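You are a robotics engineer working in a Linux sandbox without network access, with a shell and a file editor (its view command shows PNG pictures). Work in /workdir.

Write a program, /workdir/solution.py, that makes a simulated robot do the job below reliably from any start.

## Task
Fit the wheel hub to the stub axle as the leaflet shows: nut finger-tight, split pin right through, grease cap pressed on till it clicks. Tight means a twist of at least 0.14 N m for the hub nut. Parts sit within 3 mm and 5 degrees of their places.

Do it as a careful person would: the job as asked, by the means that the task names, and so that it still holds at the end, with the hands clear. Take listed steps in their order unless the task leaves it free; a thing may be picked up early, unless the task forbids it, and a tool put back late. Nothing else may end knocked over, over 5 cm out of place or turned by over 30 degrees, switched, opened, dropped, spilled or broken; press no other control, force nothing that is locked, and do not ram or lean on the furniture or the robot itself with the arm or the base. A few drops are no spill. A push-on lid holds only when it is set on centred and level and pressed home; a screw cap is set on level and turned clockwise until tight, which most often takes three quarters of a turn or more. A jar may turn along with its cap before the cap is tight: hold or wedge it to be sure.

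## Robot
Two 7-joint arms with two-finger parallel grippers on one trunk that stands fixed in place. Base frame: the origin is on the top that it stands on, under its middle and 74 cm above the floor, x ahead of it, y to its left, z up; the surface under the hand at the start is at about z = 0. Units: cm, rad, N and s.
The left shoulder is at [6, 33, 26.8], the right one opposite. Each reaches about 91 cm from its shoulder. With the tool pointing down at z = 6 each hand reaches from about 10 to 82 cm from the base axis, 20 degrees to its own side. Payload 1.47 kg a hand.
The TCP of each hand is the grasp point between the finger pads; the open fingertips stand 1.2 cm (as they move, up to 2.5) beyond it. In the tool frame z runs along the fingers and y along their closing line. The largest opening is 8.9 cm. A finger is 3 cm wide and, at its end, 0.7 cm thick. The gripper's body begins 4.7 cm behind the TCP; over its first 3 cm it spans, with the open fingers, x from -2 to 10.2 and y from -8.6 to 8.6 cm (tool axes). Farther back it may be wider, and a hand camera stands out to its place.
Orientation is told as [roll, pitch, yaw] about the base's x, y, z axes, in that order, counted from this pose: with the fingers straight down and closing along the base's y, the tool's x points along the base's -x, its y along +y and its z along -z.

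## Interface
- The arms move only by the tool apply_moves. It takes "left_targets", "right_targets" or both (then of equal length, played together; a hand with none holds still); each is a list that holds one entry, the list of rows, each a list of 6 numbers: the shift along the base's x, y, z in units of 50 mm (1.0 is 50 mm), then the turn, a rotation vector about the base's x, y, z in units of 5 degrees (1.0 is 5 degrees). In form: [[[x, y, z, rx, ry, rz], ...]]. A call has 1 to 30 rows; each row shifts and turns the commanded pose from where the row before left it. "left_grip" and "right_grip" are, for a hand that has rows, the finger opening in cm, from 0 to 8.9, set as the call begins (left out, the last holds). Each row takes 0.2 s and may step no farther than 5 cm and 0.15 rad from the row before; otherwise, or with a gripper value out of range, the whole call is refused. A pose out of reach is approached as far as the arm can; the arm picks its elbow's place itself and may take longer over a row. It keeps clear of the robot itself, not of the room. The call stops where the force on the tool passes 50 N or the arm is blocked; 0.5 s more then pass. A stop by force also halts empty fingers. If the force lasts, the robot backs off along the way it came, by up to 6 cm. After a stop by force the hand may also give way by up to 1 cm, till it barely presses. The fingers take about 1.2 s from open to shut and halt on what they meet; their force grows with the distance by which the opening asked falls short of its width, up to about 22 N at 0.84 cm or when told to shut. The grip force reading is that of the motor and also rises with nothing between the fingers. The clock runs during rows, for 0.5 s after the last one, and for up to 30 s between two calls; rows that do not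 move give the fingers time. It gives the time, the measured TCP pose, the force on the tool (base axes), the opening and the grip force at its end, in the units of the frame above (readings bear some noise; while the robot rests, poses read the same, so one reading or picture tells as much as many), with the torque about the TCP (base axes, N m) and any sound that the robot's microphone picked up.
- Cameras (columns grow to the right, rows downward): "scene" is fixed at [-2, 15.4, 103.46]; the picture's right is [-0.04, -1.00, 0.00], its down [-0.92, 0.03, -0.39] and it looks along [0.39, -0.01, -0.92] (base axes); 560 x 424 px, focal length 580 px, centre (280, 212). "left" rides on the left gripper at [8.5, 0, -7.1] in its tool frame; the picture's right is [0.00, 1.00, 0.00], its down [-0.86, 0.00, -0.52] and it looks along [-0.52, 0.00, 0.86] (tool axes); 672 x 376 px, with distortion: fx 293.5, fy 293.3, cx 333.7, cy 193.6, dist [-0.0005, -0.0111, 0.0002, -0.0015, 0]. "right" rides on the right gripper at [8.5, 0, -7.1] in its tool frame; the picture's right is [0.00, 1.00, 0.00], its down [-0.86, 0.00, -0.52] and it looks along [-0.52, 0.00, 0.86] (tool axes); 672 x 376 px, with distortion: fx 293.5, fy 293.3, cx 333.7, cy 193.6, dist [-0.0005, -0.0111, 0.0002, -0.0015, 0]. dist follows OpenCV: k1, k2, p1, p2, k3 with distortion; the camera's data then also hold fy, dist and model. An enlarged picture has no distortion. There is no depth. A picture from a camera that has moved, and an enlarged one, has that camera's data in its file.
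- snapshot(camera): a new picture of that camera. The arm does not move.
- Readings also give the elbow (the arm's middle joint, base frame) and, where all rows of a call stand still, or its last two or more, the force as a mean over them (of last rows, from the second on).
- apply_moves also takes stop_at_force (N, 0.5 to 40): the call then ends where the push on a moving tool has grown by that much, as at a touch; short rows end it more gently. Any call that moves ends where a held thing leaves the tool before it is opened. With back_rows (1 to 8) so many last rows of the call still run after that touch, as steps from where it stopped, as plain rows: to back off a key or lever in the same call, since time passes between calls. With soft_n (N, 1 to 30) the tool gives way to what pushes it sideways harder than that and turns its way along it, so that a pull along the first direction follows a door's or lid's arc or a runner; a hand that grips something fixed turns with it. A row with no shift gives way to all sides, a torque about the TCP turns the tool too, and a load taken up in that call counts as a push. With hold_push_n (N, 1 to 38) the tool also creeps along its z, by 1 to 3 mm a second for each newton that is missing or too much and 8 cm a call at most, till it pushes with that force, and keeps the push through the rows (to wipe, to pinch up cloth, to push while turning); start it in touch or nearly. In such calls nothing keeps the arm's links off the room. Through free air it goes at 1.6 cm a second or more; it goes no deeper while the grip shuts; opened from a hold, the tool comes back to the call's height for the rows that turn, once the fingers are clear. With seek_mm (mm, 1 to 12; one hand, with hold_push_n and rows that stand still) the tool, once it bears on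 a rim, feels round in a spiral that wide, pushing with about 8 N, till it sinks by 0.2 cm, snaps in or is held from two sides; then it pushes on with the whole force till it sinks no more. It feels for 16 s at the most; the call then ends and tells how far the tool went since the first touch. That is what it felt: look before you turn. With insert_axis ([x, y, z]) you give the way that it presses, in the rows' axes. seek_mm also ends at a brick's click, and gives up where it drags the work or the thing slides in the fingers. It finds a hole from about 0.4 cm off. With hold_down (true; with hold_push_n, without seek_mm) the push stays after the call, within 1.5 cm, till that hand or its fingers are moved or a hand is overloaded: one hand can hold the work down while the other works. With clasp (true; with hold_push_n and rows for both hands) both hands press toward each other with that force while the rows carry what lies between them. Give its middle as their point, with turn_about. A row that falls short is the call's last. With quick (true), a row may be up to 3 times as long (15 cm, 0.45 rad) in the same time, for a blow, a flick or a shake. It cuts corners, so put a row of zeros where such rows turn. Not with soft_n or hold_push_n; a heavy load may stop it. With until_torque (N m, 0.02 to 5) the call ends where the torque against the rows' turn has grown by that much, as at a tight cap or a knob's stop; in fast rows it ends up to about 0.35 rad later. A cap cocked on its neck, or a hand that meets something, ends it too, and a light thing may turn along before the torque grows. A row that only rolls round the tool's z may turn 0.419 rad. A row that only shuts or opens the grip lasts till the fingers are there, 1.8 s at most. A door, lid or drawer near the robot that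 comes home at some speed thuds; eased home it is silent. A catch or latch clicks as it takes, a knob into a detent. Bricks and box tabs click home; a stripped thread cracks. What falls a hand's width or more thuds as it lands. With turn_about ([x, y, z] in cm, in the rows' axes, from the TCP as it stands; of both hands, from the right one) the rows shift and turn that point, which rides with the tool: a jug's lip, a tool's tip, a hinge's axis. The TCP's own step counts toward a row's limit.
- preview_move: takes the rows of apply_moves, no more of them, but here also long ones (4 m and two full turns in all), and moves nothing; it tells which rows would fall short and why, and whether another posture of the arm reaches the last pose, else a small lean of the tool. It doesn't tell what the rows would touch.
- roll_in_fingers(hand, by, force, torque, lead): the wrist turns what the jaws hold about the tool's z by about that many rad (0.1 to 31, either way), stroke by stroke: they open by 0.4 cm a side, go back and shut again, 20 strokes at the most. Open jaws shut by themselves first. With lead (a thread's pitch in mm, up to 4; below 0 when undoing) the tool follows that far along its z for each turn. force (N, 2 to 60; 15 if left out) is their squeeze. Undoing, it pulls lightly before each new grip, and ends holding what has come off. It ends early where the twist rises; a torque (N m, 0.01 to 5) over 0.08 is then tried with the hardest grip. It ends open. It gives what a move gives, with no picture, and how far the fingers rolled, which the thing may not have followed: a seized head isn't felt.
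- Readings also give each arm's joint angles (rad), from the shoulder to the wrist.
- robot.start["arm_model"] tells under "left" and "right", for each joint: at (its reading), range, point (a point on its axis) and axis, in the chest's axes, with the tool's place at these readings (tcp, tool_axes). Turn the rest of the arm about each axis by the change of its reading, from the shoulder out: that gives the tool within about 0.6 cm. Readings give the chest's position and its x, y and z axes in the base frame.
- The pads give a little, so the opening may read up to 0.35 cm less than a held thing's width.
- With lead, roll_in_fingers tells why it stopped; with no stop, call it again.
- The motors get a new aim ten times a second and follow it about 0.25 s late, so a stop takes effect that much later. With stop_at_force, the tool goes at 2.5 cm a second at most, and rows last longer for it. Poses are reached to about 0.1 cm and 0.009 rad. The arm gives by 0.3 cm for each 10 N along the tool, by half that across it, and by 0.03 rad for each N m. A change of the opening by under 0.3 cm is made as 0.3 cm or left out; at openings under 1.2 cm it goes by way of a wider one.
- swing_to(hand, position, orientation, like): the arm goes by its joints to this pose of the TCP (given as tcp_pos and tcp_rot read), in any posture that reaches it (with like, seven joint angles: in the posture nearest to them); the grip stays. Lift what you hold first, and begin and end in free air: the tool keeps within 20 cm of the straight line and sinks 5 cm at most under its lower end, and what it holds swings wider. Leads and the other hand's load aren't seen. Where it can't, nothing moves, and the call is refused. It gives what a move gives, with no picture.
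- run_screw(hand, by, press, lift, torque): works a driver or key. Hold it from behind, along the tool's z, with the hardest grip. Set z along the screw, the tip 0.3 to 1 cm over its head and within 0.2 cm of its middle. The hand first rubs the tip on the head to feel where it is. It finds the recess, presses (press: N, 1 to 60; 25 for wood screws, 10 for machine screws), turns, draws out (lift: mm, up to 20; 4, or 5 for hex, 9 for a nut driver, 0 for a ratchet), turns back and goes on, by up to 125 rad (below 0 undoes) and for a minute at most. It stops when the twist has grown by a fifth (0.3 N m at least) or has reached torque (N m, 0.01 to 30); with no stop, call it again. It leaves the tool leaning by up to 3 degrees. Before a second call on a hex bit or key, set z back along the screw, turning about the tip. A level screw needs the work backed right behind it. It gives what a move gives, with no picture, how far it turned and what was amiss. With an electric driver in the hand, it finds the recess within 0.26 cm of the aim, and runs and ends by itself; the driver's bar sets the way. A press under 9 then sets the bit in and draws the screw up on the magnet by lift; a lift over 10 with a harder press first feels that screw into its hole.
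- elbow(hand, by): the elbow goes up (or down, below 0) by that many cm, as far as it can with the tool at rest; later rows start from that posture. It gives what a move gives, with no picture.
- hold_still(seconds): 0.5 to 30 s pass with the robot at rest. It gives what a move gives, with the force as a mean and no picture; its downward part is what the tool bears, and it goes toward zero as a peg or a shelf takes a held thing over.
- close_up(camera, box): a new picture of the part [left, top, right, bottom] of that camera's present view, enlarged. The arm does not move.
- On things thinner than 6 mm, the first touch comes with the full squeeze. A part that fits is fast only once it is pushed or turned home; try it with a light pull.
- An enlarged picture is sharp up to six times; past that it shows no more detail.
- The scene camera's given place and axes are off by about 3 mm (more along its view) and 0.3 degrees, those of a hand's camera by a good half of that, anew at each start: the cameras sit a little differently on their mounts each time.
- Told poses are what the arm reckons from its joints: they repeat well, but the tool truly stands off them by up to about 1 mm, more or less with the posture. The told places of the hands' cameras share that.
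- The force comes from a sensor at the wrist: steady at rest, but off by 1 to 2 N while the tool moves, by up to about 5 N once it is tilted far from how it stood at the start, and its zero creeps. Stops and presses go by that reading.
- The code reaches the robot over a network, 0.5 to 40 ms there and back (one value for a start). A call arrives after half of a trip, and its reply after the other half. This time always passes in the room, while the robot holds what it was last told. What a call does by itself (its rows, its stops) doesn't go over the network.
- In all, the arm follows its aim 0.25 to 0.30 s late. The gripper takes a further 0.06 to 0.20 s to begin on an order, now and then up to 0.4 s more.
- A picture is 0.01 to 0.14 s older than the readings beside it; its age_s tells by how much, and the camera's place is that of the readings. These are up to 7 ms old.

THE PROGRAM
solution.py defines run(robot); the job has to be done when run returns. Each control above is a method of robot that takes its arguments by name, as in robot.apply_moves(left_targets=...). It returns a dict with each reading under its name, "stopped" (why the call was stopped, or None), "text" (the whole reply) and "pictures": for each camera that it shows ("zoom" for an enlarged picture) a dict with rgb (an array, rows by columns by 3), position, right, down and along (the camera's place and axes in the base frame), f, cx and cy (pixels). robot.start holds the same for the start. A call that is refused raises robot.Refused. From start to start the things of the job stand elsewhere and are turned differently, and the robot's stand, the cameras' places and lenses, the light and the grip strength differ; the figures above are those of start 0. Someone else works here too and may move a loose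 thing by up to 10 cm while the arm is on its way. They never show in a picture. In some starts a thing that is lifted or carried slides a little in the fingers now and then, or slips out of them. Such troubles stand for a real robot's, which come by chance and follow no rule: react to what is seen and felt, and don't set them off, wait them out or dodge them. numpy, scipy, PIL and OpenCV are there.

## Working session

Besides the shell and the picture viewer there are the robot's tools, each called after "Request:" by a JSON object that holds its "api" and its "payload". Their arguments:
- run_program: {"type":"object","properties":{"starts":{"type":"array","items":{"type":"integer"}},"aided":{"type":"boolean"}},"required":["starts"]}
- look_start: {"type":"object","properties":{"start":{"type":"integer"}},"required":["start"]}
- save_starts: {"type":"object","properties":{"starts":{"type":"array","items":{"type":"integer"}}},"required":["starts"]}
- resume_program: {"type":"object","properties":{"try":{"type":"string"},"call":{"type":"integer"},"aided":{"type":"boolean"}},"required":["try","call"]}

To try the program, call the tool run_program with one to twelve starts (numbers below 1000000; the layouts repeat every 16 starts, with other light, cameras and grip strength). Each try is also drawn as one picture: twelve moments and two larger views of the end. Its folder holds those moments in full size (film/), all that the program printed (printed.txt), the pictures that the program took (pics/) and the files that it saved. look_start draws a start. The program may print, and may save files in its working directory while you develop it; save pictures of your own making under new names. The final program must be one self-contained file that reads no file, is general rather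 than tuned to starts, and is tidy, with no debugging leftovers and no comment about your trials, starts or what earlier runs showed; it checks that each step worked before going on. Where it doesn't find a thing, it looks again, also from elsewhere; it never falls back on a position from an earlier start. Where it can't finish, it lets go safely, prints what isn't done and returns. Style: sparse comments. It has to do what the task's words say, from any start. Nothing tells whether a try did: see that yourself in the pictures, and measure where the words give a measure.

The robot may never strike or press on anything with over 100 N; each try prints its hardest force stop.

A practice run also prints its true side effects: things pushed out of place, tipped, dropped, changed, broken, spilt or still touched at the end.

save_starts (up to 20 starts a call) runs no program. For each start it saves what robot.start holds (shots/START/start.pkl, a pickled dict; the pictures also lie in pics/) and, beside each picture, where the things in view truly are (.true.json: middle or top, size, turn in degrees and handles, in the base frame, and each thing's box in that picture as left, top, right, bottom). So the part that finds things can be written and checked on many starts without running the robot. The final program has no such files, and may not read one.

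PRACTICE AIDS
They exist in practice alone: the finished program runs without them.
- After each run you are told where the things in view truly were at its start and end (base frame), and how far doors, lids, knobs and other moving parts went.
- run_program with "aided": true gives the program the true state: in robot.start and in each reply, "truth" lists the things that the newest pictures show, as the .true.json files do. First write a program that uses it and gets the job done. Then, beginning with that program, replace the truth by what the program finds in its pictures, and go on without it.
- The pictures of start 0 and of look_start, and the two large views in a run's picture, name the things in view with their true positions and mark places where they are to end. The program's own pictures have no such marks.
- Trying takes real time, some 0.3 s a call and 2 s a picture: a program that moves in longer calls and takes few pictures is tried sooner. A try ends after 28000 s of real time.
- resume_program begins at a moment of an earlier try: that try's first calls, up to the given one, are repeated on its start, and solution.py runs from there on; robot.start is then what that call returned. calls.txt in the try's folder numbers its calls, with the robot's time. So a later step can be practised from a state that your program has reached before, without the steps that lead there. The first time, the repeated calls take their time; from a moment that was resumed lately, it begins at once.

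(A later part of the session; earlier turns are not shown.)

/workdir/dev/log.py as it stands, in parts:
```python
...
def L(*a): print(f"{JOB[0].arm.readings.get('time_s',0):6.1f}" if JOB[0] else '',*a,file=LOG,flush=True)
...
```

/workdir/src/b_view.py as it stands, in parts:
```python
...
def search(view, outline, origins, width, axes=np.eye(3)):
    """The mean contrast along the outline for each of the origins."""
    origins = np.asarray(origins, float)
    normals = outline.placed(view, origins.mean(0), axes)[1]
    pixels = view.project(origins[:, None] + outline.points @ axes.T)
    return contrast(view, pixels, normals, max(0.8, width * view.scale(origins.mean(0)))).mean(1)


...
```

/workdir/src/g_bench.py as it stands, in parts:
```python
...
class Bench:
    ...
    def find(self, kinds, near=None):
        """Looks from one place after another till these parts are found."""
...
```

Request:
{"api": "run_program", "payload": {"starts": [48,49,50,52,59,60,61,62,63,64,65,66], "aided": true}}

```text
start 48: the program ran to its end; ended at 550 s after 386 calls; force stops 0; side effects: none; picture: runs/044_start48/film.png
truly, at the start (base frame, cm): brown grease seal middle [30.3, 34.1, 0.4], turned -131.0 degrees; large taper bearing middle [57.2, 23.4, 0.8], turned 108.0 degrees; black bearing spacer middle [37.2, 23.3, 1.1], turned 34.0 degrees; wheel hub middle [47.9, 13.7, 2.7], turned 133.0 degrees; small taper bearing middle [46.4, 41.8, 0.7], turned -117.0 degrees; thrust washer middle [30.2, -6.7, 1.5], turned -117.0 degrees; slotted nut lock middle [18.1, 12.1, 0.9], turned 91.0 degrees; split pin middle [27.4, -12.2, 1.5], turned -117.0 degrees; orange centring ring middle [12.4, 19.0, 0.5], turned -136.0 degrees; hub nut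 middle [12.6, 6.0, 0.5], turned -91.0 degrees; grease cap middle [26.4, 5.5, 1.9], turned -73.0 degrees; leaflet middle [60.0, -0.7, 13.3], turned -140.0 degrees; ribbed parts rest middle [28.7, -9.6, 0.7], turned -117.0 degrees
truly, at the end (base frame, cm): wheel hub middle [33.9, 12.8, 7.8], turned 137.0 degrees; small taper bearing middle [34.0, 12.8, 9.5], turned -173.0 degrees; thrust washer middle [33.9, 12.8, 10.4], turned -72.0 degrees; slotted nut lock middle [34.0, 12.8, 11.9], turned 104.0 degrees; split pin middle [34.0, 12.8, 12.2], turned -135.0 degrees; orange centring ring middle [13.7, 20.3, 3.0], turned -157.0 degrees; grease cap middle [26.4, 5.5, 1.9], turned -73.0 degrees
TROUBLE 468.0 the fingers missed the centring ring
TROUBLE 538.9 the centring ring was not found
Stopped: the centring ring was not found. Not fitted: centring ring, grease cap.

start 49: the program ran to its end; ended at 613 s after 410 calls; force stops 0; side effects: none; picture: runs/044_start49/film.png
truly, at the start (base frame, cm): brown grease seal middle [10.9, -18.9, 0.4], turned 91.0 degrees; large taper bearing middle [25.4, 5.6, 0.8], turned 139.0 degrees; black bearing spacer middle [26.6, -24.0, 1.1], turned -148.0 degrees; wheel hub middle [28.7, -8.5, 2.7], turned -29.0 degrees; small taper bearing middle [19.6, -29.3, 0.7], turned 65.0 degrees; thrust washer middle [55.1, -36.1, 1.5], turned -13.0 degrees; slotted nut lock middle [45.3, -50.9, 0.9], turned 125.0 degrees; split pin middle [61.2, -37.5, 1.5], turned -13.0 degrees; orange centring ring middle [39.3, -38.3, 0.5], turned -68.0 degrees; hub nut middle [35.3, -49.0, 0.5], turned 42.0 degrees; grease cap middle [42.5, -13.0, 1.9], turned -44.0 degrees; leaflet middle [56.7, -4.3, 13.3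], turned -43.0 degrees
truly, at the end (base frame, cm): brown grease seal middle [33.3, -19.1, 4.6], turned -142.0 degrees; large taper bearing middle [33.2, -19.1, 5.8], turned -153.0 degrees; black bearing spacer middle [33.2, -19.1, 7.6], turned 17.0 degrees; wheel hub middle [33.2, -19.1, 7.8], turned 47.0 degrees; small taper bearing middle [33.2, -19.1, 9.5], turned 121.0 degrees; thrust washer middle [33.2, -19.1, 10.4], turned 37.0 degrees; slotted nut lock middle [33.3, -19.0, 11.9], turned -165.0 degrees; orange centring ring middle [33.2, -19.1, 8.6], turned -13.0 degrees; hub nut middle [33.2, -19.1, 11.2], turned 105.0 degrees; grease cap middle [33.2, -19.1, 11.6], turned 15.0 degrees
TROUBLE 84.0 the hand could not get at the grease seal
TROUBLE 109.4 a part slipped out of the fingers

start 50: the program ran to its end; ended at 577 s after 383 calls; force stops 0; side effects: none; picture: runs/044_start50/film.png
truly, at the start (base frame, cm): brown grease seal middle [28.4, 16.0, 0.4], turned 12.0 degrees; large taper bearing middle [17.5, -20.6, 0.8], turned -170.0 degrees; black bearing spacer middle [21.1, -13.2, 1.1], turned -130.0 degrees; wheel hub middle [42.2, -8.3, 2.7], turned 63.0 degrees; small taper bearing middle [24.1, 6.3, 0.7], turned -98.0 degrees; thrust washer middle [31.2, -54.2, 1.5], turned -120.0 degrees; slotted nut lock middle [42.2, -44.5, 0.9], turned 127.0 degrees; split pin middle [28.1, -59.5, 1.5], turned -120.0 degrees; orange centring ring middle [45.5, -52.2, 0.5], turned -73.0 degrees; hub nut middle [21.3, -29.2, 0.5], turned 98.0 degrees; grease cap middle [34.0, -44.3, 1.9], turned 136.0 degrees; leaflet middle [62.6, -29.1, 13.3], turned -94.0 degrees; ribbed parts rest middle [29.5, -57.0, 0.7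], turned -120.0 degrees
truly, at the end (base frame, cm): brown grease seal middle [35.0, -27.0, 4.6], turned -37.0 degrees; large taper bearing middle [35.0, -27.0, 5.8], turned 88.0 degrees; black bearing spacer middle [35.0, -27.0, 7.6], turned -171.0 degrees; wheel hub middle [35.0, -27.0, 7.8], turned 2.0 degrees; small taper bearing middle [35.0, -27.0, 9.5], turned -163.0 degrees; thrust washer middle [34.9, -27.0, 10.4], turned -25.0 degrees; slotted nut lock middle [35.0, -26.9, 11.9], turned -151.0 degrees; split pin middle [35.0, -26.9, 12.2], turned -91.0 degrees; orange centring ring middle [35.0, -27.0, 8.6], turned 57.0 degrees; hub nut middle [35.0, -27.0, 11.2], turned 60.0 degrees; grease cap middle [35.0, -27.0, 11.6], turned 155.0 degrees

start 52: the program ran to its end; ended at 570 s after 380 calls; force stops 0; side effects: none; picture: runs/044_start52/film.png
truly, at the start (base frame, cm): brown grease seal middle [21.5, -21.1, 0.4], turned -90.0 degrees; large taper bearing middle [18.7, -1.3, 0.8], turned -144.0 degrees; black bearing spacer middle [17.5, -10.9, 1.1], turned -33.0 degrees; wheel hub middle [33.2, -4.7, 2.7], turned 96.0 degrees; small taper bearing middle [14.2, 13.0, 0.7], turned 156.0 degrees; thrust washer middle [58.4, -31.8, 1.5], turned -52.0 degrees; slotted nut lock middle [42.3, -43.3, 0.9], turned 137.0 degrees; split pin middle [62.2, -36.7, 1.5], turned -52.0 degrees; orange centring ring middle [74.3, -28.6, 0.5], turned 37.0 degrees; hub nut middle [42.0, -36.3, 0.5], turned -85.0 degrees; grease cap middle [33.7, -28.4, 1.9], turned -53.0 degrees; leaflet middle [58.0, 4.6, 13.3], turned -50.0 degrees
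truly, at the end (base frame, cm): brown grease seal middle [36.7, -15.6, 4.6], turned -99.0 degrees; large taper bearing middle [36.8, -15.6, 5.8], turned 134.0 degrees; black bearing spacer middle [36.8, -15.6, 7.6], turned -64.0 degrees; wheel hub middle [36.7, -15.6, 7.8], turned 46.0 degrees; small taper bearing middle [36.7, -15.6, 9.5], turned 143.0 degrees; thrust washer middle [36.7, -15.6, 10.4], turned 18.0 degrees; slotted nut lock middle [36.7, -15.6, 11.9], turned -165.0 degrees; orange centring ring middle [36.7, -15.6, 8.6], turned 77.0 degrees; hub nut middle [36.8, -15.6, 11.2], turned -15.0 degrees; grease cap middle [36.7, -15.6, 11.6], turned 132.0 degrees

start 59: the program ran to its end; ended at 612 s after 407 calls; force stops 0; side effects: none; picture: runs/044_start59/film.png
truly, at the start (base frame, cm): brown grease seal middle [38.0, -34.2, 0.4], turned -36.0 degrees; large taper bearing middle [31.3, 14.5, 0.8], turned 39.0 degrees; black bearing spacer middle [18.0, -24.8, 1.1], turned -19.0 degrees; wheel hub middle [32.1, -4.1, 2.7], turned -68.0 degrees; small taper bearing middle [16.5, 18.8, 0.7], turned 46.0 degrees; thrust washer middle [54.5, -36.6, 1.5], turned -25.0 degrees; slotted nut lock middle [49.2, -9.7, 0.9], turned -99.0 degrees; split pin middle [60.1, -39.2, 1.5], turned -25.0 degrees; orange centring ring middle [42.1, -49.8, 0.5], turned -176.0 degrees; hub nut middle [29.4, -31.0, 0.5], turned -9.0 degrees; grease cap middle [45.4, -29.3, 1.9], turned 14.0 degrees; leaflet middle [61.9, 1.9, 13.3], turned -42.0 degrees; ribbed parts rest middle [57.5, -38.0, 0.7], turned -25.0 degrees
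truly, at the end (base frame, cm): brown grease seal middle [36.8, -15.6, 4.6], turned -7.0 degrees; large taper bearing middle [36.8, -15.6, 5.8], turned -11.0 degrees; black bearing spacer middle [36.8, -15.6, 7.6], turned -24.0 degrees; wheel hub middle [36.8, -15.6, 7.8], turned -46.0 degrees; small taper bearing middle [36.8, -15.6, 9.5], turned 112.0 degrees; thrust washer middle [36.8, -15.6, 10.4], turned 25.0 degrees; slotted nut lock middle [36.8, -15.5, 11.9], turned 15.0 degrees; orange centring ring middle [36.7, -15.6, 8.6], turned -106.0 degrees; hub nut middle [36.8, -15.6, 11.2], turned -15.0 degrees; grease cap middle [36.8, -15.6, 11.6], turned 54.0 degrees
TROUBLE 133.1 a part slipped out of the fingers

start 60: the program ran to its end; ended at 570 s after 370 calls; force stops 0; side effects: none; picture: runs/044_start60/film.png
truly, at the start (base frame, cm): brown grease seal middle [14.7, -6.4, 0.4], turned -11.0 degrees; large taper bearing middle [42.5, 7.7, 0.8], turned -37.0 degrees; black bearing spacer middle [19.4, -17.9, 1.1], turned -1.0 degrees; wheel hub middle [40.9, -11.0, 2.7], turned -163.0 degrees; small taper bearing middle [6.8, -20.9, 0.7], turned 69.0 degrees; thrust washer middle [42.6, -48.3, 1.5], turned -98.0 degrees; split pin middle [41.8, -54.4, 1.5], turned -98.0 degrees; orange centring ring middle [21.1, -28.2, 0.5], turned -53.0 degrees; hub nut middle [31.1, -37.7, 0.5], turned 123.0 degrees; grease cap middle [42.0, -37.8, 1.9], turned 174.0 degrees; ribbed parts rest middle [42.2, -51.5, 0.7], turned -98.0 degrees; leaflet middle [63.1, -29.9, 13.3], turned -81.0 degrees
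truly, at the end (base frame, cm): brown grease seal middle [35.0, -27.0, 4.6], turned -68.0 degrees; large taper bearing middle [35.0, -27.0, 5.8], turned -54.0 degrees; black bearing spacer middle [35.0, -27.0, 7.6], turned -36.0 degrees; wheel hub middle [35.0, -27.0, 7.8], turned 92.0 degrees; thrust washer middle [35.0, -27.0, 10.4], turned -22.0 degrees; slotted nut lock middle [35.1, -27.0, 11.9], turned -30.0 degrees; split pin middle [35.0, -26.9, 12.2], turned -89.0 degrees; orange centring ring middle [34.9, -27.0, 8.6], turned -102.0 degrees; hub nut middle [35.0, -27.0, 11.2], turned -60.0 degrees; grease cap middle [35.0, -27.0, 11.6], turned -155.0 degrees

start 61: the program ran to its end; ended at 586 s after 389 calls; force stops 0; side effects: none; picture: runs/044_start61/film.png
truly, at the start (base frame, cm): brown grease seal middle [14.7, -14.1, 0.4], turned -85.0 degrees; large taper bearing middle [23.7, -24.7, 0.8], turned 64.0 degrees; black bearing spacer middle [17.2, 12.5, 1.1], turned -51.0 degrees; wheel hub middle [23.0, 2.7, 2.7], turned 59.0 degrees; small taper bearing middle [8.2, 4.2, 0.7], turned 36.0 degrees; thrust washer middle [46.6, -32.1, 1.5], turned -72.0 degrees; slotted nut lock middle [29.4, -19.8, 0.9], turned 3.0 degrees; split pin middle [48.5, -38.0, 1.5], turned -72.0 degrees; orange centring ring middle [62.2, -28.0, 0.5], turned 29.0 degrees; hub nut middle [35.1, -22.6, 0.5], turned -109.0 degrees; grease cap middle [44.9, -12.7, 1.9], turned 86.0 degrees; ribbed parts rest middle [47.6, -35.3, 0.7], turned -72.0 degrees; leaflet middle [56.9, 4.1, 13.3], turned -55.0 degrees
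truly, at the end (base frame, cm): brown grease seal middle [29.7, -8.5, 4.6], turned -105.0 degrees; large taper bearing middle [29.7, -8.5, 5.8], turned 60.0 degrees; black bearing spacer middle [29.7, -8.5, 7.6], turned 14.0 degrees; wheel hub middle [29.8, -8.5, 7.8], turned 43.0 degrees; small taper bearing middle [29.7, -8.5, 9.5], turned 26.0 degrees; thrust washer middle [29.7, -8.5, 10.4], turned 21.0 degrees; slotted nut lock middle [29.7, -8.6, 11.9], turned -165.0 degrees; split pin middle [29.5, -8.4, 12.2], turned -44.0 degrees; orange centring ring middle [29.8, -8.5, 8.6], turned 65.0 degrees; hub nut middle [29.7, -8.5, 11.2], turned -15.0 degrees; grease cap middle [29.8, -8.5, 11.6], turned 139.0 degrees
TROUBLE 120.2 the fingers missed the large bearing

start 62: the program ran to its end; ended at 596 s after 411 calls; force stops 0; side effects: none; picture: runs/044_start62/film.png
truly, at the start (base frame, cm): brown grease seal middle [21.5, 26.3, 0.4], turned -40.0 degrees; large taper bearing middle [67.8, 35.9, 0.8], turned 151.0 degrees; black bearing spacer middle [45.2, 34.3, 1.1], turned -121.0 degrees; wheel hub middle [53.0, 27.3, 2.7], turned 133.0 degrees; small taper bearing middle [25.9, 46.1, 0.7], turned 32.0 degrees; thrust washer middle [20.2, 12.2, 1.5], turned -139.0 degrees; slotted nut lock middle [39.4, 14.4, 0.9], turned -54.0 degrees; orange centring ring middle [19.5, -19.7, 0.5], turned 62.0 degrees; hub nut middle [10.4, 12.7, 0.5], turned 129.0 degrees; grease cap middle [32.8, 8.3, 1.9], turned -87.0 degrees; leaflet middle [55.0, 3.1, 13.3], turned -133.0 degrees; ribbed parts rest middle [17.7, 10.0, 0.7], turned -139.0 degrees
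truly, at the end (base frame, cm): brown grease seal middle [34.0, 19.8, 4.6], turned 4.0 degrees; large taper bearing middle [33.9, 19.8, 5.8], turned 118.0 degrees; black bearing spacer middle [33.9, 19.8, 7.6], turned 149.0 degrees; wheel hub middle [33.9, 19.8, 7.8], turned 47.0 degrees; small taper bearing middle [33.9, 19.8, 9.5], turned -49.0 degrees; slotted nut lock middle [34.0, 19.8, 11.9], turned -76.0 degrees; orange centring ring middle [33.9, 19.8, 8.6], turned 6.0 degrees; hub nut middle [33.9, 19.8, 11.2], turned -165.0 degrees; grease cap middle [33.9, 19.8, 11.6], turned -57.0 degrees
TROUBLE 82.5 a part slipped out of the fingers
TROUBLE 115.0 a part slipped out of the fingers
TROUBLE 199.3 the fingers missed the bearing spacer

start 63: the program ran to its end; ended at 601 s after 397 calls; force stops 0; side effects: none; picture: runs/044_start63/film.png
truly, at the start (base frame, cm): brown grease seal middle [23.4, -19.8, 0.4], turned 163.0 degrees; large taper bearing middle [31.5, -1.8, 0.8], turned 69.0 degrees; black bearing spacer middle [3.4, 13.4, 1.1], turned -46.0 degrees; wheel hub middle [20.8, 4.6, 2.7], turned -60.0 degrees; small taper bearing middle [32.3, -24.9, 0.7], turned -74.0 degrees; thrust washer middle [53.9, -25.0, 1.5], turned -59.0 degrees; slotted nut lock middle [43.5, -31.4, 0.9], turned 25.0 degrees; split pin middle [57.1, -30.3, 1.5], turned -59.0 degrees; orange centring ring middle [68.6, -36.8, 0.5], turned -178.0 degrees; hub nut middle [42.4, -24.8, 0.5], turned 58.0 degrees; grease cap middle [46.3, -14.5, 1.9], turned 61.0 degrees; leaflet middle [51.9, 4.3, 13.3], turned -51.0 degrees
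truly, at the end (base frame, cm): brown grease seal middle [33.2, -12.0, 4.6], turned 140.0 degrees; large taper bearing middle [33.2, -12.0, 5.8], turned 152.0 degrees; wheel hub middle [33.2, -12.1, 7.8], turned -43.0 degrees; small taper bearing middle [33.2, -12.1, 9.5], turned -59.0 degrees; thrust washer middle [33.2, -12.0, 10.4], turned 142.0 degrees; slotted nut lock middle [33.2, -12.0, 11.9], turned 14.0 degrees; orange centring ring middle [33.2, -12.1, 8.6], turned -127.0 degrees; hub nut middle [33.2, -12.0, 11.2], turned 105.0 degrees; grease cap middle [33.2, -12.1, 11.6], turned 132.0 degrees

start 64: the program ran to its end; ended at 578 s after 394 calls; force stops 0; side effects: none; picture: runs/044_start64/film.png
truly, at the start (base frame, cm): brown grease seal middle [30.3, 34.1, 0.4], turned -131.0 degrees; large taper bearing middle [57.2, 23.4, 0.8], turned 108.0 degrees; black bearing spacer middle [37.2, 23.3, 1.1], turned 34.0 degrees; wheel hub middle [47.9, 13.7, 2.7], turned 133.0 degrees; small taper bearing middle [46.4, 41.8, 0.7], turned -117.0 degrees; thrust washer middle [30.2, -6.7, 1.5], turned -117.0 degrees; slotted nut lock middle [18.1, 12.1, 0.9], turned 91.0 degrees; split pin middle [27.4, -12.2, 1.5], turned -117.0 degrees; orange centring ring middle [12.4, 19.0, 0.5], turned -136.0 degrees; hub nut middle [12.6, 6.0, 0.5], turned -91.0 degrees; grease cap middle [26.4, 5.5, 1.9], turned -73.0 degrees; leaflet middle [60.0, -0.7, 13.3], turned -140.0 degrees; ribbed parts rest middle [28.7, -9.6, 0.7], turned -117.0 degrees
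truly, at the end (base frame, cm): brown grease seal middle [33.9, 12.7, 4.6], turned -129.0 degrees; black bearing spacer middle [33.9, 12.8, 7.6], turned -45.0 degrees; wheel hub middle [33.9, 12.8, 7.8], turned 43.0 degrees; small taper bearing middle [33.9, 12.8, 9.5], turned -173.0 degrees; thrust washer middle [34.0, 12.7, 10.4], turned -72.0 degrees; slotted nut lock middle [33.9, 12.7, 11.9], turned 105.0 degrees; split pin middle [34.0, 12.7, 12.2], turned -135.0 degrees; orange centring ring middle [33.9, 12.8, 8.6], turned -113.0 degrees; hub nut middle [33.9, 12.7, 11.2], turned -45.0 degrees; grease cap middle [33.9, 12.8, 11.6], turned -3.0 degrees
TROUBLE 81.7 a part slipped out of the fingers

start 65: the program ran to its end; ended at 609 s after 409 calls; force stops 0; side effects: none; picture: runs/044_start65/film.png
truly, at the start (base frame, cm): brown grease seal middle [10.9, -18.9, 0.4], turned 91.0 degrees; large taper bearing middle [25.4, 5.6, 0.8], turned 139.0 degrees; black bearing spacer middle [26.6, -24.0, 1.1], turned -148.0 degrees; wheel hub middle [28.7, -8.5, 2.7], turned -29.0 degrees; small taper bearing middle [19.7, -29.3, 0.7], turned 65.0 degrees; thrust washer middle [55.1, -36.0, 1.5], turned -13.0 degrees; slotted nut lock middle [45.3, -50.9, 0.9], turned 125.0 degrees; split pin middle [61.2, -37.4, 1.5], turned -13.0 degrees; orange centring ring middle [39.3, -38.3, 0.5], turned -68.0 degrees; hub nut middle [35.3, -49.0, 0.5], turned 42.0 degrees; grease cap middle [42.5, -13.0, 1.9], turned -44.0 degrees; leaflet middle [56.7, -4.3, 13.3], turned -43.0 degrees
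truly, at the end (base frame, cm): brown grease seal middle [33.2, -19.1, 4.6], turned 53.0 degrees; large taper bearing middle [33.2, -19.1, 5.8], turned -165.0 degrees; black bearing spacer middle [33.2, -19.1, 7.6], turned 16.0 degrees; wheel hub middle [33.2, -19.1, 7.8], turned -44.0 degrees; small taper bearing middle [33.2, -19.1, 9.5], turned 114.0 degrees; thrust washer middle [33.3, -19.1, 10.4], turned 36.0 degrees; slotted nut lock middle [33.2, -19.0, 11.9], turned -165.0 degrees; orange centring ring middle [33.2, -19.1, 8.6], turned -14.0 degrees; hub nut middle [33.2, -19.1, 11.2], turned 105.0 degrees; grease cap middle [33.2, -19.1, 11.6], turned 18.0 degrees
TROUBLE 82.8 the hand could not get at the grease seal
TROUBLE 232.5 the fingers missed the wheel hub

start 66: the program ran to its end; ended at 646 s after 425 calls; force stops 0; side effects: none; picture: runs/044_start66/film.png
truly, at the start (base frame, cm): brown grease seal middle [28.4, 16.0, 0.4], turned 12.0 degrees; large taper bearing middle [17.5, -20.6, 0.8], turned -170.0 degrees; black bearing spacer middle [21.1, -13.2, 1.1], turned -130.0 degrees; wheel hub middle [42.2, -8.3, 2.7], turned 63.0 degrees; small taper bearing middle [24.1, 6.3, 0.7], turned -98.0 degrees; thrust washer middle [31.2, -54.2, 1.5], turned -120.0 degrees; slotted nut lock middle [42.2, -44.5, 0.9], turned 127.0 degrees; split pin middle [28.1, -59.5, 1.5], turned -120.0 degrees; orange centring ring middle [45.5, -52.2, 0.5], turned -73.0 degrees; hub nut middle [21.3, -29.2, 0.5], turned 98.0 degrees; grease cap middle [34.0, -44.3, 1.9], turned 136.0 degrees; ribbed parts rest middle [29.5, -57.0, 0.7], turned -120.0 degrees; leaflet middle [62.6, -29.1, 13.3], turned -94.0 degrees
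truly, at the end (base frame, cm): brown grease seal middle [35.0, -27.0, 4.6], turned -38.0 degrees; large taper bearing middle [35.0, -27.0, 5.8], turned 101.0 degrees; black bearing spacer middle [35.0, -27.0, 7.6], turned -171.0 degrees; wheel hub middle [35.0, -27.0, 7.8], turned 2.0 degrees; small taper bearing middle [35.0, -27.0, 9.5], turned -161.0 degrees; thrust washer middle [35.0, -27.0, 10.4], turned -178.0 degrees; slotted nut lock middle [35.0, -27.1, 11.9], turned -149.0 degrees; split pin middle [25.4, -57.9, 0.4], turned -26.0 degrees; orange centring ring middle [45.5, -52.2, 0.5], turned -73.0 degrees; hub nut middle [35.0, -27.0, 11.2], turned 60.0 degrees; grease cap middle [34.0, -44.3, 1.9], turned 136.0 degrees
TROUBLE 286.7 a part slipped out of the fingers
TROUBLE 580.4 a part slipped out of the fingers
TROUBLE 610.5 the fingers missed the split pin
TROUBLE 625.5 there is no room to take the split pin
TROUBLE 628.7 there is no room to take the split pin
TROUBLE 630.5 there is no room to take the split pin
TROUBLE 632.3 there is no room to take the split pin
TROUBLE 634.1 there is no room to take the split pin
TROUBLE 635.9 there is no room to take the split pin
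Stopped: there is no room to take the split pin. Not fitted: split pin, centring ring, grease cap.
```

```bash
cd /workdir; for s in 48 49 50 52 59 60 61 62 63 64 65 66; do echo == $s; grep "HACK\|pin_in_hole" runs/044_start$s/log.txt | sed 's/A0.*TRUE/ TRUE/' | cut -c1-200; done; dev/lg 044_start48 440 560 | head -50
```

```text
== 48
 410.0 HACK past 0.36
 432.4 pin_in_hole -> <split pin [33.07 11.82 12.04] 45.4 q0.76> -0.16 #304 TRUE [34.2, 13.0, 12.2] z[12.0, 12.5] yaw -135.0 tilt 10
 450.1 pin_in_hole -> <split pin [32.91 11.68 12.04] 45.3 q0.59> 0.06 #316 TRUE [34.0, 12.8, 12.2] z[12.0, 12.5] yaw -135.0 tilt 15
== 49
 495.9 HACK past -0.15
 514.6 pin_in_hole -> <split pin [ 34.55 -20.38  12.11] 135.3 q0.54> 0.36 #341 TRUE [33.3, -19.2, 12.3] z[11.9, 12.7] yaw -45.0 tilt 7
 528.0 pin_in_hole -> <split pin [ 34.28 -20.07  12.11] 135.2 q0.76> -0.03 #352 TRUE [33.1, -19.0, 12.2] z[12.0, 12.5] yaw -45.0 tilt 10
== 50
 468.2 HACK past 0.36
 489.0 pin_in_hole -> <split pin [ 34.96 -28.24  12.04] 89.5 q0.74> -0.18 #325 TRUE [35.0, -26.7, 12.2] z[12.0, 12.5] yaw -91.0 tilt 10
 504.3 pin_in_hole -> <split pin [ 34.96 -28.38  12.04] 88.2 q0.63> -0.03 #333 TRUE [35.0, -26.9, 12.2] z[12.0, 12.5] yaw -91.0 tilt 15
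== 52
 449.8 HACK past -0.5
 467.7 pin_in_hole -> <split pin [ 38.46 -17.15  12.04] 134.7 q0.50> 0.90 #315 TRUE [37.2, -16.0, 12.2] z[11.8, 12.6] yaw -46.0 tilt 7
 484.1 pin_in_hole -> <split pin [ 37.83 -16.45  12.04] 135.0 q0.53> -0.04 #327 TRUE [36.7, -15.4, 12.2] z[12.0, 12.5] yaw -45.0 tilt 15
== 59
 507.5 HACK past -0.5
 527.5 pin_in_hole -> <split pin [ 38.34 -16.93  12.03] 138.3 q0.63> 0.67 #352 TRUE [37.1, -15.9, 12.2] z[11.8, 12.6] yaw -45.0 tilt 7
 543.6 pin_in_hole -> <split pin [ 37.78 -16.62  12.03] 135.9 q0.54> 0.07 #360 TRUE [36.7, -15.5, 12.2] z[12.0, 12.5] yaw -44.0 tilt 15
== 60
 461.3 HACK past -0.15
 480.2 pin_in_hole -> <split pin [ 35.15 -28.64  12.05] 91.9 q0.59> 0.21 #307 TRUE [35.0, -27.1, 12.3] z[11.8, 12.7] yaw -90.0 tilt 16
 498.1 pin_in_hole -> <split pin [ 35.1  -28.44  12.05] 90.8 q0.69> 0.01 #317 TRUE [35.0, -26.9, 12.2] z[12.0, 12.5] yaw -89.0 tilt 15
== 61
 480.2 HACK past -0.5
 501.8 pin_in_hole -> <split pin [ 31.28 -10.04  12.05] 137.0 q0.55> 0.78 #334 TRUE [30.1, -9.0, 12.2] z[11.8, 12.6] yaw -46.0 tilt 7
 518.4 pin_in_hole -> <split pin [30.66 -9.54 12.06] 135.1 q0.58> -0.02 #343 TRUE [29.5, -8.4, 12.2] z[12.0, 12.5] yaw -44.0 tilt 15
== 62
 501.1 HACK past 0.36
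 520.5 pin_in_hole -> <split pin [32.99 18.83 12.04] 45.6 q0.81> -0.08 #359 TRUE [34.1, 20.0, 12.2] z[12.0, 12.5] yaw -135.0 tilt 10
== 63
 505.0 HACK past 0.36
 527.2 pin_in_hole -> <split pin [ 34.21 -13.09  12.05] 134.5 q0.63> -0.00 #347 TRUE [33.1, -11.9, 12.2] z[12.0, 12.5] yaw -45.0 tilt 15
== 64
 464.0 HACK past -0.15
 486.0 pin_in_hole -> <split pin [32.64 11.27 12.03] 47.6 q0.58> 0.55 #332 TRUE [33.7, 12.4, 12.3] z[11.9, 12.7] yaw -135.0 tilt 7
 504.0 pin_in_hole -> <split pin [32.83 11.65 12.03] 44.9 q0.57> 0.11 #343 TRUE [34.0, 12.7, 12.2] z[12.0, 12.5] yaw -135.0 tilt 15
== 65
 502.4 HACK past 0.36
 522.9 pin_in_hole -> <split pin [ 34.08 -20.04  12.01] 134.7 q0.81> -0.19 #347 TRUE [33.0, -18.9, 12.2] z[12.0, 12.5] yaw -45.0 tilt 10
 534.9 pin_in_hole -> <split pin [ 34.23 -20.16  12.01] 134.7 q0.62> -0.02 #357 TRUE [33.1, -19.0, 12.2] z[12.0, 12.5] yaw -45.0 tilt 15
== 66
 445.5 push #312
 450.1 axle_in -> [33.94 12.75 -0.01] from [33.95 12.75 -0.01]
 450.1 pin_in_hole -> <split pin [32.91 11.68 12.04] 45.3 q0.59> 0.06 #316A0.59[32.91 11.68 12.04]t1 B0.59[32.91 11.68 12.04]t1TRUE [34.0,12.8,12.2] z[12.0,12.5] yaw -135.0 tilt 15
 450.1 fit ======== split pin #316
 450.1 state centring ring #316
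 450.1 plan_grasp -> <left turn 115 lean 0.3 shift 0> 
 455.5 approach -> <centring ring [12.47 19.01 0.03] -0.0 q0.89> <left turn 115 lean 0.3 shift 0> #320 TRUE [12.4,19.0,0.5] z[0.0,1.0] yaw -136.0 tilt 0
 468.0 TROUBLE in pick : the fingers missed the centring ring p[13.34 16.41 9.31] F[0. -0.4 -0.9] Mz0.01 o7.37 g0.0
 469.7 put_back #328
 472.6 look_round #332 missing ['centring ring']
 479.4 look_round #338 missing ['centring ring']
 482.7 look_round #341 missing ['centring ring']
 486.0 look_round #344 missing ['centring ring']
 490.7 look_round #348 missing ['centring ring']
 495.2 look_round #351 missing ['centring ring']
 506.0 look_round #355 missing ['centring ring']
 509.3 look_round #358 missing ['centring ring']
 514.1 look_round #362 missing ['centring ring']
 518.5 look_round #365 missing ['centring ring']
 529.8 look_round #372 missing ['centring ring']
 534.3 look_round #377 missing ['centring ring']
 538.9 look_round #381 missing ['centring ring']
 538.9 TROUBLE in approach : the centring ring was not found p[12.72 2.82 32.98] F[0. -0.2 -0.3] Mz0.01 o8.83 g0.0
 540.8 put_back #382
```

```bash
cd /workdir && ls runs/044_start48 runs/044_start48/film; sed -n 318,330p runs/044_start48/calls.txt | cut -c1-420; grep -n "ring" runs/044_start64/log.txt | tail -12 | cut -c1-260
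```

```text
runs/044_start48:
calls.txt
film
film.png
log.txt
pics
printed.txt
solution.py
state_bearingspacer.txt
state_centringring.txt
state_greaseseal.txt
state_hubnut.txt
state_largebearing.txt
state_nutlock.txt
state_smallbearing.txt
state_splitpin.txt
state_thrustwasher.txt
state_wheelhub.txt
views.pkl

runs/044_start48/film:
00_0s.png
01_27s.png
02_55s.png
03_76s.png
04_102s.png
05_132s.png
06_177s.png
07_223s.png
08_279s.png
09_353s.png
10_459s.png
11_550s.png
318 454.7 s apply_moves
319 455.5 s apply_moves
320 455.5 s close_up
321 456.3 s apply_moves
322 459.0 s apply_moves
323 459.8 s apply_moves
324 461.7 s apply_moves
325 463.6 s apply_moves
326 466.8 s apply_moves
327 468.0 s apply_moves
328 469.7 s apply_moves
329 471.4 s apply_moves
330 472.6 s apply_moves
47: 167.7 state bearing spacer #121
49: 174.2 approach -> <bearing spacer [37.24 23.35 -0.04] -0.0 q0.98> <left turn 230 lean 0 shift 0> #125 TRUE [37.2, 23.3, 1.1] z[0.0, 2.3] yaw 34.0 tilt 0
56: 201.8 on_axle -> <bearing spacer [33.99 12.7   6.49] -0.0 q0.88> True #144 A0.73[33.91 12.8   6.63]t4 B0.88[33.99 12.7   6.49]t0 TRUE [34.0, 12.7, 7.6] z[6.5, 8.8] yaw -45.0 tilt 0
57: 201.8 fit -> None ======== bearing spacer #144
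68: 236.8 state small bearing #166
70: 242.5 approach -> <small bearing [46.41 41.82 -0.01] 0.0 q0.96> <left turn 190 lean 0 shift 0> #170 TRUE [46.4, 41.8, 0.7] z[0.0, 1.4] yaw -117.0 tilt 0
75: 266.5 on_axle -> <small bearing [33.94 12.77  8.8 ] 0.0 q0.87> True #188 A0.65[33.84 12.83  8.97]t5 B0.87[33.94 12.77  8.8 ]t0 TRUE [33.9, 12.8, 9.5] z[8.8, 10.2] yaw -173.0 tilt 0
76: 266.5 fit -> None ======== small bearing #188
126: 504.0 state centring ring #343
128: 509.4 approach -> <centring ring [12.46 18.99  0.02] -0.0 q0.94> <left turn 115 lean 0.3 shift 0> #347 TRUE [12.4, 19.0, 0.5] z[0.0, 1.0] yaw -136.0 tilt 0
133: 531.9 on_axle -> <centring ring [33.89 12.74  8.15] 0.0 q0.53> True #364 A0.42[33.9  12.76  8.53]t6 B0.53[33.89 12.74  8.15]t0 TRUE [33.9, 12.8, 8.6] z[8.1, 9.1] yaw -113.0 tilt 0
134: 531.9 fit -> None ======== centring ring #364
```

```bash
cd /workdir && dev/lg 044_start66 555 640 | head -50; for s in 49 65; do dev/lg 044_start$s 70 112; done;  dev/lg 044_start62 70 120
```

```text
 556.6 #367 [35.0,-26.99,13.65] F [0.6,0.1,0.2] ['st 11: touch']
 559.5 lower foot [0.03 -0.05 11.04] p[35. -26.99 13.65] F[0.6 0.1 0.2] Mz-0.02 o3.24 g27.9
 562.0 axle_in -> [34.96 -26.93 -0.04] from [34.96 -26.94 -0.04]
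 562.0 on_axle -> <nut lock [34.92 -27. 10.98] 31.5 q0.69> True #370 A0.50[34.9 -26.99 11.1]t7 B0.69[34.92 -27. 10.98]t0 TRUE [35.0,-27.1,11.9] z[11.0,12.7] yaw -149.0 tilt 0
 562.0 fit ======== nut lock #370
 562.0 state split pin #370
 562.0 plan_grasp -> <right turn 0 lean 0 shift 1.25> 
 569.3 approach -> <split pin [27.29 -60.92 1.3] 60.1 q0.71> <right turn 0 lean 0 shift 1.25> #374 TRUE [28.1,-59.5,1.5] z[1.3,1.6] yaw -120.0 tilt 0
 574.1 #378 [26.66,-62.0,3.77] F [0.0,-0.1,0.1] ['st 10: touch']
 578.8 #381 [26.61,-61.92,10.75] F [0.2,-0.1,-0.5] ['st 5: the held thing left the tool']
 580.4 TROUBLE in pick : a part slipped out of the fingers p[26.61 -61.92 10.75] F[0.2 -0.1 -0.5] Mz-0.01 o0.0 g22.3
 582.1 put_back #382
 587.4 look_round #388 missing ['split pin']
 592.3 note #391<split pin [26.35 -58.96 1.3] 155.7 q0.45>
 592.3 note #392<grease cap [34.08 -44.43 0.] -0.0 q0.91>
 592.3 look_round #392 missing []
 592.3 plan_grasp -> <right turn 180 lean 0 shift -1.25> 
 598.5 approach -> <split pin [26.25 -58.63 1.3] 152.4 q0.77> <right turn 180 lean 0 shift -1.25> #396 TRUE [25.2,-58.1,0.4] z[-0.1,0.9] yaw -27.0 tilt 10
 603.5 #400 [27.38,-59.3,3.77] F [0.2,-0.1,-0.4] ['st 10: touch']
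 610.5 TROUBLE in pick : the fingers missed the split pin p[27.31 -59.22 10.78] F[0.4 0.3 -0.5] Mz-0.02 o2.21 g0.1
 612.3 put_back #405
 620.4 look_round #411 missing ['split pin']
 625.5 note #414<split pin [26.48 -58.71 1.3] 156.8 q0.43>
 625.5 note #415<split pin [29.89 -32.32 -0.] 358.1 q0.57>
 625.5 look_round #415 missing []
 625.5 TROUBLE in plan_grasp : there is no room to take the split pin p[22.45 -60.49 27.01] F[0.3 -0.2 -0.3] Mz-0.01 o8.88 g0.1
 628.7 put_back #416
 628.7 TROUBLE in plan_grasp : there is no room to take the split pin p[22.5 -60.47 27.01] F[0.6 0. -0.1] Mz-0.02 o8.88 g0.0
 630.5 put_back #417
 630.5 TROUBLE in plan_grasp : there is no room to take the split pin p[22.5 -60.47 27.] F[0.4 -0.1 0.] Mz-0.02 o8.88 g0.1
 632.3 put_back #418
 632.3 TROUBLE in plan_grasp : there is no room to take the split pin p[22.5 -60.47 27.01] F[0.5 -0.2 -0.2] Mz-0.02 o8.88 g0.1
 634.1 put_back #419
 634.1 TROUBLE in plan_grasp : there is no room to take the split pin p[22.5 -60.47 27.] F[0.4 0. 0.] Mz-0.02 o8.88 g0.1
 635.9 put_back #420
 635.9 TROUBLE in plan_grasp : there is no room to take the split pin p[22.5 -60.47 27.] F[0.4 0. -0.2] Mz-0.02 o8.88 g0.0
 637.7 put_back #421
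 74.7 approach -> <grease seal [10.93 -18.77 0.05] 0.0 q0.90> <right turn 250 lean 0.2 shift 0> #57 TRUE [10.9,-18.9,0.4] z[0.0,0.7] yaw 91.0 tilt 0
 84.0 TROUBLE in pick : the hand could not get at the grease seal p[11.58 -17.02 9.73] F[-0.7 -0.4 -0.2] Mz0.02 o7.07 g0.0
 85.7 put_back #63
 89.5 note #68<grease seal [10.87 -18.72 0.02] -0.0 q0.83>
 89.5 look_round #69 missing []
 89.5 plan_grasp -> <right turn 250 lean 0.3 shift -0.8> 
 95.0 approach -> <grease seal [10.94 -18.76 0.06] -0.0 q0.88> <right turn 250 lean 0.3 shift -0.8> #73 TRUE [10.9,-18.9,0.4] z[0.0,0.7] yaw 91.0 tilt 0
 99.4 #77 [10.85,-18.92,2.23] F [-1.3,-0.6,0.7] ['st 15: touch']
 106.4 pick -> <hold [0.85 0. 2.67] pitch -16.7 yaw 0.2> p[11.6 -16.82 9.56] F[-0.7 -0.6 -0.7] Mz0.03 o4.07 g2.1
 107.8 #82 [23.79,-15.29,19.71] F [-0.9,-0.9,-0.4] ['heard: thud','st 6: the held thing left the tool']
 109.4 TROUBLE in travel : a part slipped out of the fingers p[23.79 -15.29 19.71] F[-0.9 -0.9 -0.4] Mz0.01 o3.95 g0.1
 111.1 put_back #83
 73.5 approach -> <grease seal [10.87 -18.93 0.01] 0.0 q0.93> <right turn 250 lean 0.2 shift 0> #54 TRUE [10.9,-18.9,0.4] z[0.0,0.7] yaw 91.0 tilt 0
 82.8 TROUBLE in pick : the hand could not get at the grease seal p[11.57 -17.05 10.21] F[0.5 0.5 0.6] Mz-0.03 o7.08 g0.0
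 84.5 put_back #60
 88.4 note #65<grease seal [10.84 -18.89 0.01] -0.0 q0.92>
 88.4 look_round #66 missing []
 88.4 plan_grasp -> <right turn 250 lean 0.3 shift -0.8> 
 93.9 approach -> <grease seal [10.88 -18.93 0.04] 0.0 q0.92> <right turn 250 lean 0.3 shift -0.8> #70 TRUE [10.9,-18.9,0.4] z[0.0,0.7] yaw 91.0 tilt 0
 98.2 #74 [10.77,-19.12,2.17] F [0.2,-0.3,1.1] ['st 15: touch']
 105.4 pick -> <hold [0.84 0. 2.75] pitch -17.0 yaw 0.0> p[11.51 -17.03 9.47] F[0.1 0.2 -0.2] Mz-0.02 o4.07 g2.2
 73.2 approach -> <grease seal [21.55 26.31 0.09] -0.0 q0.91> <left turn 180 lean 0.2 shift 0> #55 TRUE [21.5,26.3,0.4] z[0.0,0.7] yaw -40.0 tilt 0
 76.8 #58 [21.91,26.28,2.11] F [-0.4,0.1,0.5] ['st 15: touch']
 81.1 #60 [22.04,26.31,2.72] F [-0.3,0.6,2.1] ['st 1: the held thing left the tool']
 82.5 TROUBLE in pick : a part slipped out of the fingers p[22.04 26.31 2.72] F[-0.3 0.6 2.1] Mz-0.01 o4.01 g2.8
 86.5 put_back #63
 91.3 note #69<grease seal [22.01 26.28 0.03] -0.0 q0.86>
 91.3 look_round #69 missing []
 91.3 plan_grasp -> <left turn 120 lean 0.2 shift 0> 
 96.7 approach -> <grease seal [22.07 26.27 0.09] -0.0 q0.90> <left turn 120 lean 0.2 shift 0> #72 TRUE [22.1,26.3,0.4] z[0.0,0.7] yaw -40.0 tilt 0
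 100.2 #75 [22.29,25.97,2.11] F [-0.5,-0.4,1.1] ['st 16: touch']
 107.6 pick -> <hold [0.04 -0. 2.8] pitch -11.4 yaw -0.1> p[23.06 24.69 9.57] F[-0.3 -0.4 0.1] Mz-0.03 o4.08 g2.5
 111.4 measure_hold -> <hold [0.04 0. 2.81] pitch -11.5 yaw -0.1> #82 A0.74[33.97 19.86 13.77]t0 B0.73[33.96 19.86 13.77]t0 o4.08 g2.3 was [0.04 -0. 2.8] TRUE [33.9,19.9,14.1] z[13.7,14.5] yaw -10.0 tilt 0
 113.0 #85 [34.43,19.57,14.2] F [0.0,-0.2,0.1] ['st 9: the held thing left the tool']
 115.0 TROUBLE in lower : a part slipped out of the fingers p[34.43 19.57 14.2] F[0. -0.2 0.1] Mz0.0 o3.96 g0.0
 116.8 put_back #86
 119.0 axle_in -> [33.97 19.81 -0.01] from [33.92 19.82 -0.01]
 119.0 on_axle -> <grease seal [33.83 19.73 4.82] -0.1 q0.72 t10> False #89 A0.72[33.83 19.73 4.82]t10 B0.71[33.84 19.73 4.84]t10 TRUE [33.7,19.7,5.0] z[4.1,6.0] yaw 4.0 tilt 10
```

```bash
cd /workdir && ls runs/044_start48/pics | tail -22; python3 - <<'E'
from PIL import Image
import glob
fs=sorted(glob.glob('/workdir/runs/044_start48/pics/*.png'),key=lambda f:int(f.split('/')[-1].split('_')[0]))
for f in fs[-30:]: print(f.split('/')[-1],end=' ')
E
cat dev/mont.py
```

```text
402_zoom.json
402_zoom.png
406_left.json
406_left.png
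407_zoom.json
407_zoom.png
410_left.json
410_left.png
416_left.json
416_left.png
417_zoom.json
417_zoom.png
420_left.json
420_left.png
421_zoom.json
421_zoom.png
422_zoom.json
422_zoom.png
425_left.json
425_left.png
426_zoom.json
426_zoom.png
316_zoom.png 320_zoom.png 332_zoom.png 335_zoom.png 345_zoom.png 358_zoom.png 362_zoom.png 374_left.png 375_zoom.png 380_left.png 381_zoom.png 384_left.png 387_left.png 388_zoom.png 391_left.png 392_zoom.png 395_left.png 399_left.png 401_left.png 402_zoom.png 406_left.png 407_zoom.png 410_left.png 416_left.png 417_zoom.png 420_left.png 421_zoom.png 422_zoom.png 425_left.png 426_zoom.png import sys
from PIL import Image, ImageDraw
out=sys.argv[1]; n=int(sys.argv[2]); fs=sys.argv[3:]
sc=1.0
if '@' in out: out,sc=out.split('@'); sc=float(sc)
ims=[Image.open(f).convert('RGB') for f in fs]
if sc!=1: ims=[i.resize((int(i.width*sc),int(i.height*sc)),Image.LANCZOS) for i in ims]
w=max(i.width for i in ims); h=max(i.height for i in ims)
W=Image.new('RGB',(w*n,h*((len(ims)+n-1)//n)))
for k,(i,f) in enumerate(zip(ims,fs)):
    ImageDraw.Draw(i).text((2,2),f.split('/')[-1][:-4],fill=(255,255,0))
    W.paste(i,((k%n)*w,(k//n)*h))
W.save('/workdir/tmp/'+out+'.png')
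```

```bash
cd /workdir && P=runs/044_start48/pics; python3 dev/mont.py m@0.8 2 $P/362_zoom.png $P/374_left.png $P/375_zoom.png $P/380_left.png $P/381_zoom.png runs/044_start48/film/10_459s.png
```

```text
(no output)
```

View /workdir/tmp/m.png

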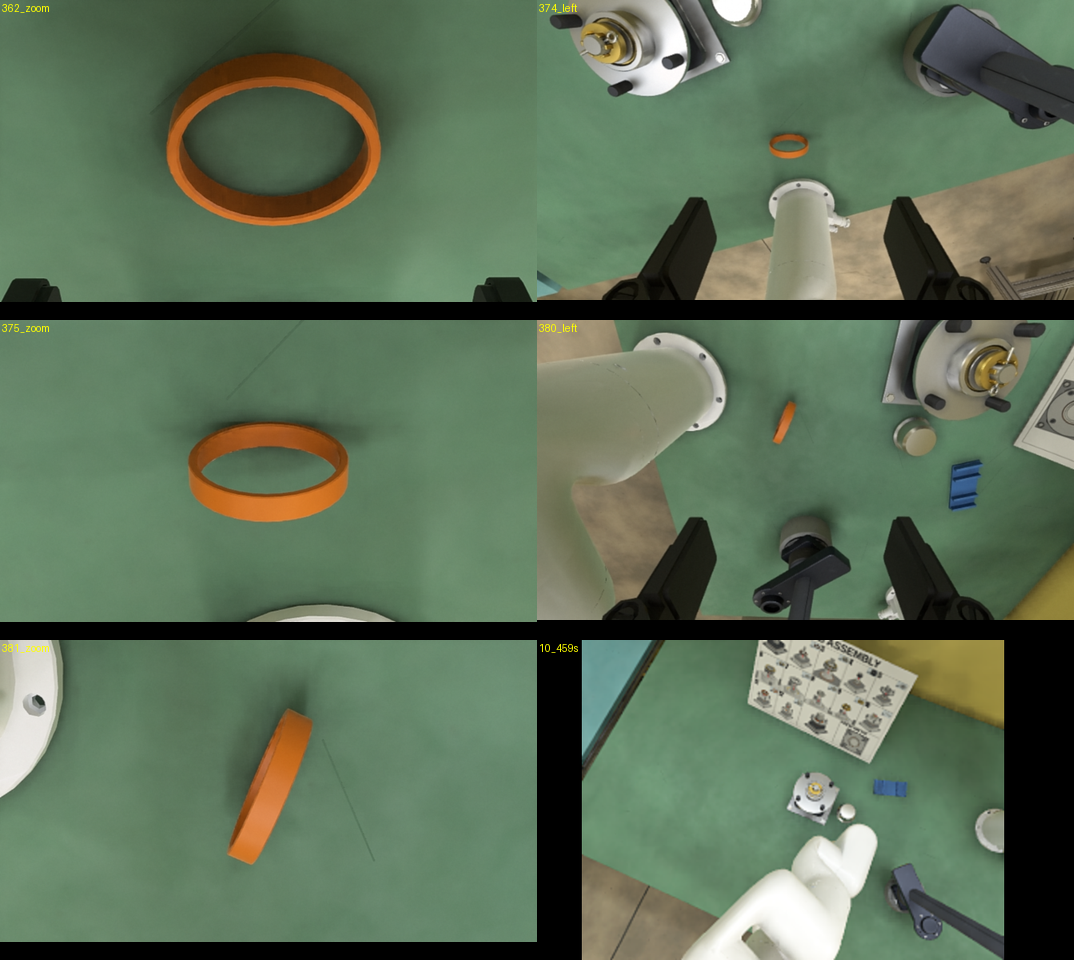

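```bash
cd /workdir && python3 - <<'E'
import glob,re
n=0
for f in sorted(glob.glob('runs/0[34]*/log.txt')):
    part=None; t0=0; L=open(f).read().split('\n')
    if 'state grease seal' in ''.join(L): n+=1
    for i,l in enumerate(L):
        m=re.search(r' state (.*) #',l)
        if m: part=m.group(1)
        if 'approach ->' in l: t0=float(l.split()[0]); 
        if 'left the tool' in l:
            nxt=next((x for x in L[i+1:i+40] if 'TRUE' in x),'')
            tr=re.search(r'TROUBLE in (\w+)',' '.join(L[i:i+3]))
            print(f.split('/')[1],part,f'{float(l.split()[0])-t0:.0f}s',tr and tr.group(1),re.search(r'\[.*?\]',l).group(0),re.search(r'row (\d+)',l).group(1),'thud'*('thud' in l),'|',nxt[nxt.find('TRUE')+4:][:70])
print(n)
E
```

```text
030_start36 None 8s None [18.53, -1.53, 3.27] 3  |  [18.6, -1.5, 0.8] z[0.0, 1.5] yaw -142.0 tilt 0
030_start36 None 7s None [18.53, -1.48, 3.14] 3  |  [18.5, -1.6, 0.8] z[0.0, 1.5] yaw -148.0 tilt 0
031_start36 None 7s None [19.2, -1.07, 3.9] 1  |  [16.8, -0.5, 0.8] z[0.0, 1.5] yaw -119.0 tilt 0
035_start36 None 15s None [20.26, -1.69, 5.34] 3  |  [17.6, -0.9, 0.8] z[0.0, 1.5] yaw -143.0 tilt 0
035_start36 None 13s None [18.97, -1.15, 5.76] 4  |  [16.5, -0.5, 0.8] z[0.0, 1.5] yaw -142.0 tilt 0
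035_start36 None 11s None [18.02, -0.56, 5.54] 4  |  [15.3, -0.1, 0.8] z[0.0, 1.5] yaw -149.0 tilt 0
035_start36 None 13s None [16.92, -0.1, 5.38] 3  |  [15.2, -0.3, 0.8] z[0.0, 1.5] yaw -141.0 tilt 0
035_start37 None 11s None [44.54, 37.29, 5.7] 4  |  [44.4, 39.1, 0.8] z[0.0, 1.5] yaw 134.0 tilt 0
035_start37 None 12s None [45.17, 37.64, 5.2] 3  |  [44.2, 39.2, 0.8] z[0.0, 1.5] yaw 139.0 tilt 0
037_start33 grease seal 9s None [10.94, -18.09, 2.62] 1  |  [33.2, -19.2, 14.1] z[13.8, 14.5] yaw 46.0 tilt 0
037_start33 split pin 17s None [37.13, -22.96, 14.79] 6  |  [36.4, -18.9, 8.3] z[8.1, 8.4] yaw -100.0 tilt 179
037_start35 centring ring 10s travel [29.69, 10.23, 19.12] 8 thud |  [30.0, 4.9, 0.5] z[0.0, 1.0] yaw 93.0 tilt 0
037_start42 grease seal 19s check_hold [28.94, -16.39, 16.52] 3  |  [29.9, -15.3, 5.1] z[4.0, 6.1] yaw -168.0 tilt 10
043_start51 grease seal 18s lower [24.9, 23.05, 14.1] 9  |  [25.0, 23.0, 4.6] z[4.2, 4.9] yaw -39.0 tilt 0
043_start51 split pin 9s pick [17.55, -4.47, 9.4] 5  |  [17.9, -2.2, 0.6] z[0.4, 0.7] yaw 150.0 tilt 179
043_start52 grease seal 9s pick [21.57, -21.08, 2.57] 1  |  [21.3, -21.0, 0.4] z[0.0, 0.7] yaw -89.0 tilt 0
043_start55 wheel hub 10s travel [28.01, 3.17, 21.2] 4 thud |  [28.7, 2.5, 2.7] z[0.0, 5.4] yaw 34.0 tilt 0
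043_start55 small bearing 8s pick [14.89, -3.3, 8.56] 5  |  [15.8, -3.3, 0.7] z[0.0, 1.4] yaw 117.0 tilt 0
043_start58 nut lock 11s travel [30.46, -19.6, 19.45] 7 thud |  [39.6, -22.8, 0.9] z[0.0, 1.7] yaw -84.0 tilt 180
043_start59 grease seal 9s pick [37.97, -34.12, 2.56] 1  |  [38.0, -34.0, 0.4] z[0.0, 0.7] yaw -37.0 tilt 0
043_start59 hub nut 8s pick [29.41, -31.02, 8.63] 5  |  [29.3, -30.4, 0.5] z[0.0, 1.0] yaw -7.0 tilt 0
044_start49 grease seal 13s travel [23.79, -15.29, 19.71] 6 thud |  [18.2, -17.4, 0.4] z[0.0, 0.7] yaw -132.0 tilt 180
044_start59 large bearing 8s pick [27.84, 12.47, 8.18] 5  |  [30.6, 14.4, 0.8] z[0.0, 1.5] yaw 41.0 tilt 0
044_start62 grease seal 8s pick [22.04, 26.31, 2.72] 1  |  [22.1, 26.3, 0.4] z[0.0, 0.7] yaw -40.0 tilt 0
044_start62 grease seal 16s lower [34.43, 19.57, 14.2] 9  |  [33.7, 19.7, 5.0] z[4.1, 6.0] yaw 4.0 tilt 10
044_start64 grease seal 8s pick [30.35, 34.11, 2.54] 1  |  [30.2, 34.1, 0.4] z[0.0, 0.7] yaw -131.0 tilt 0
044_start66 thrust washer 9s travel [31.27, -54.13, 19.47] 3  |  [34.1, -53.6, 1.1] z[-0.1, 2.3] yaw -159.0 tilt 151
044_start66 split pin 10s pick [26.61, -61.92, 10.75] 5  |  [25.2, -58.1, 0.4] z[-0.1, 0.9] yaw -27.0 tilt 10
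36
```

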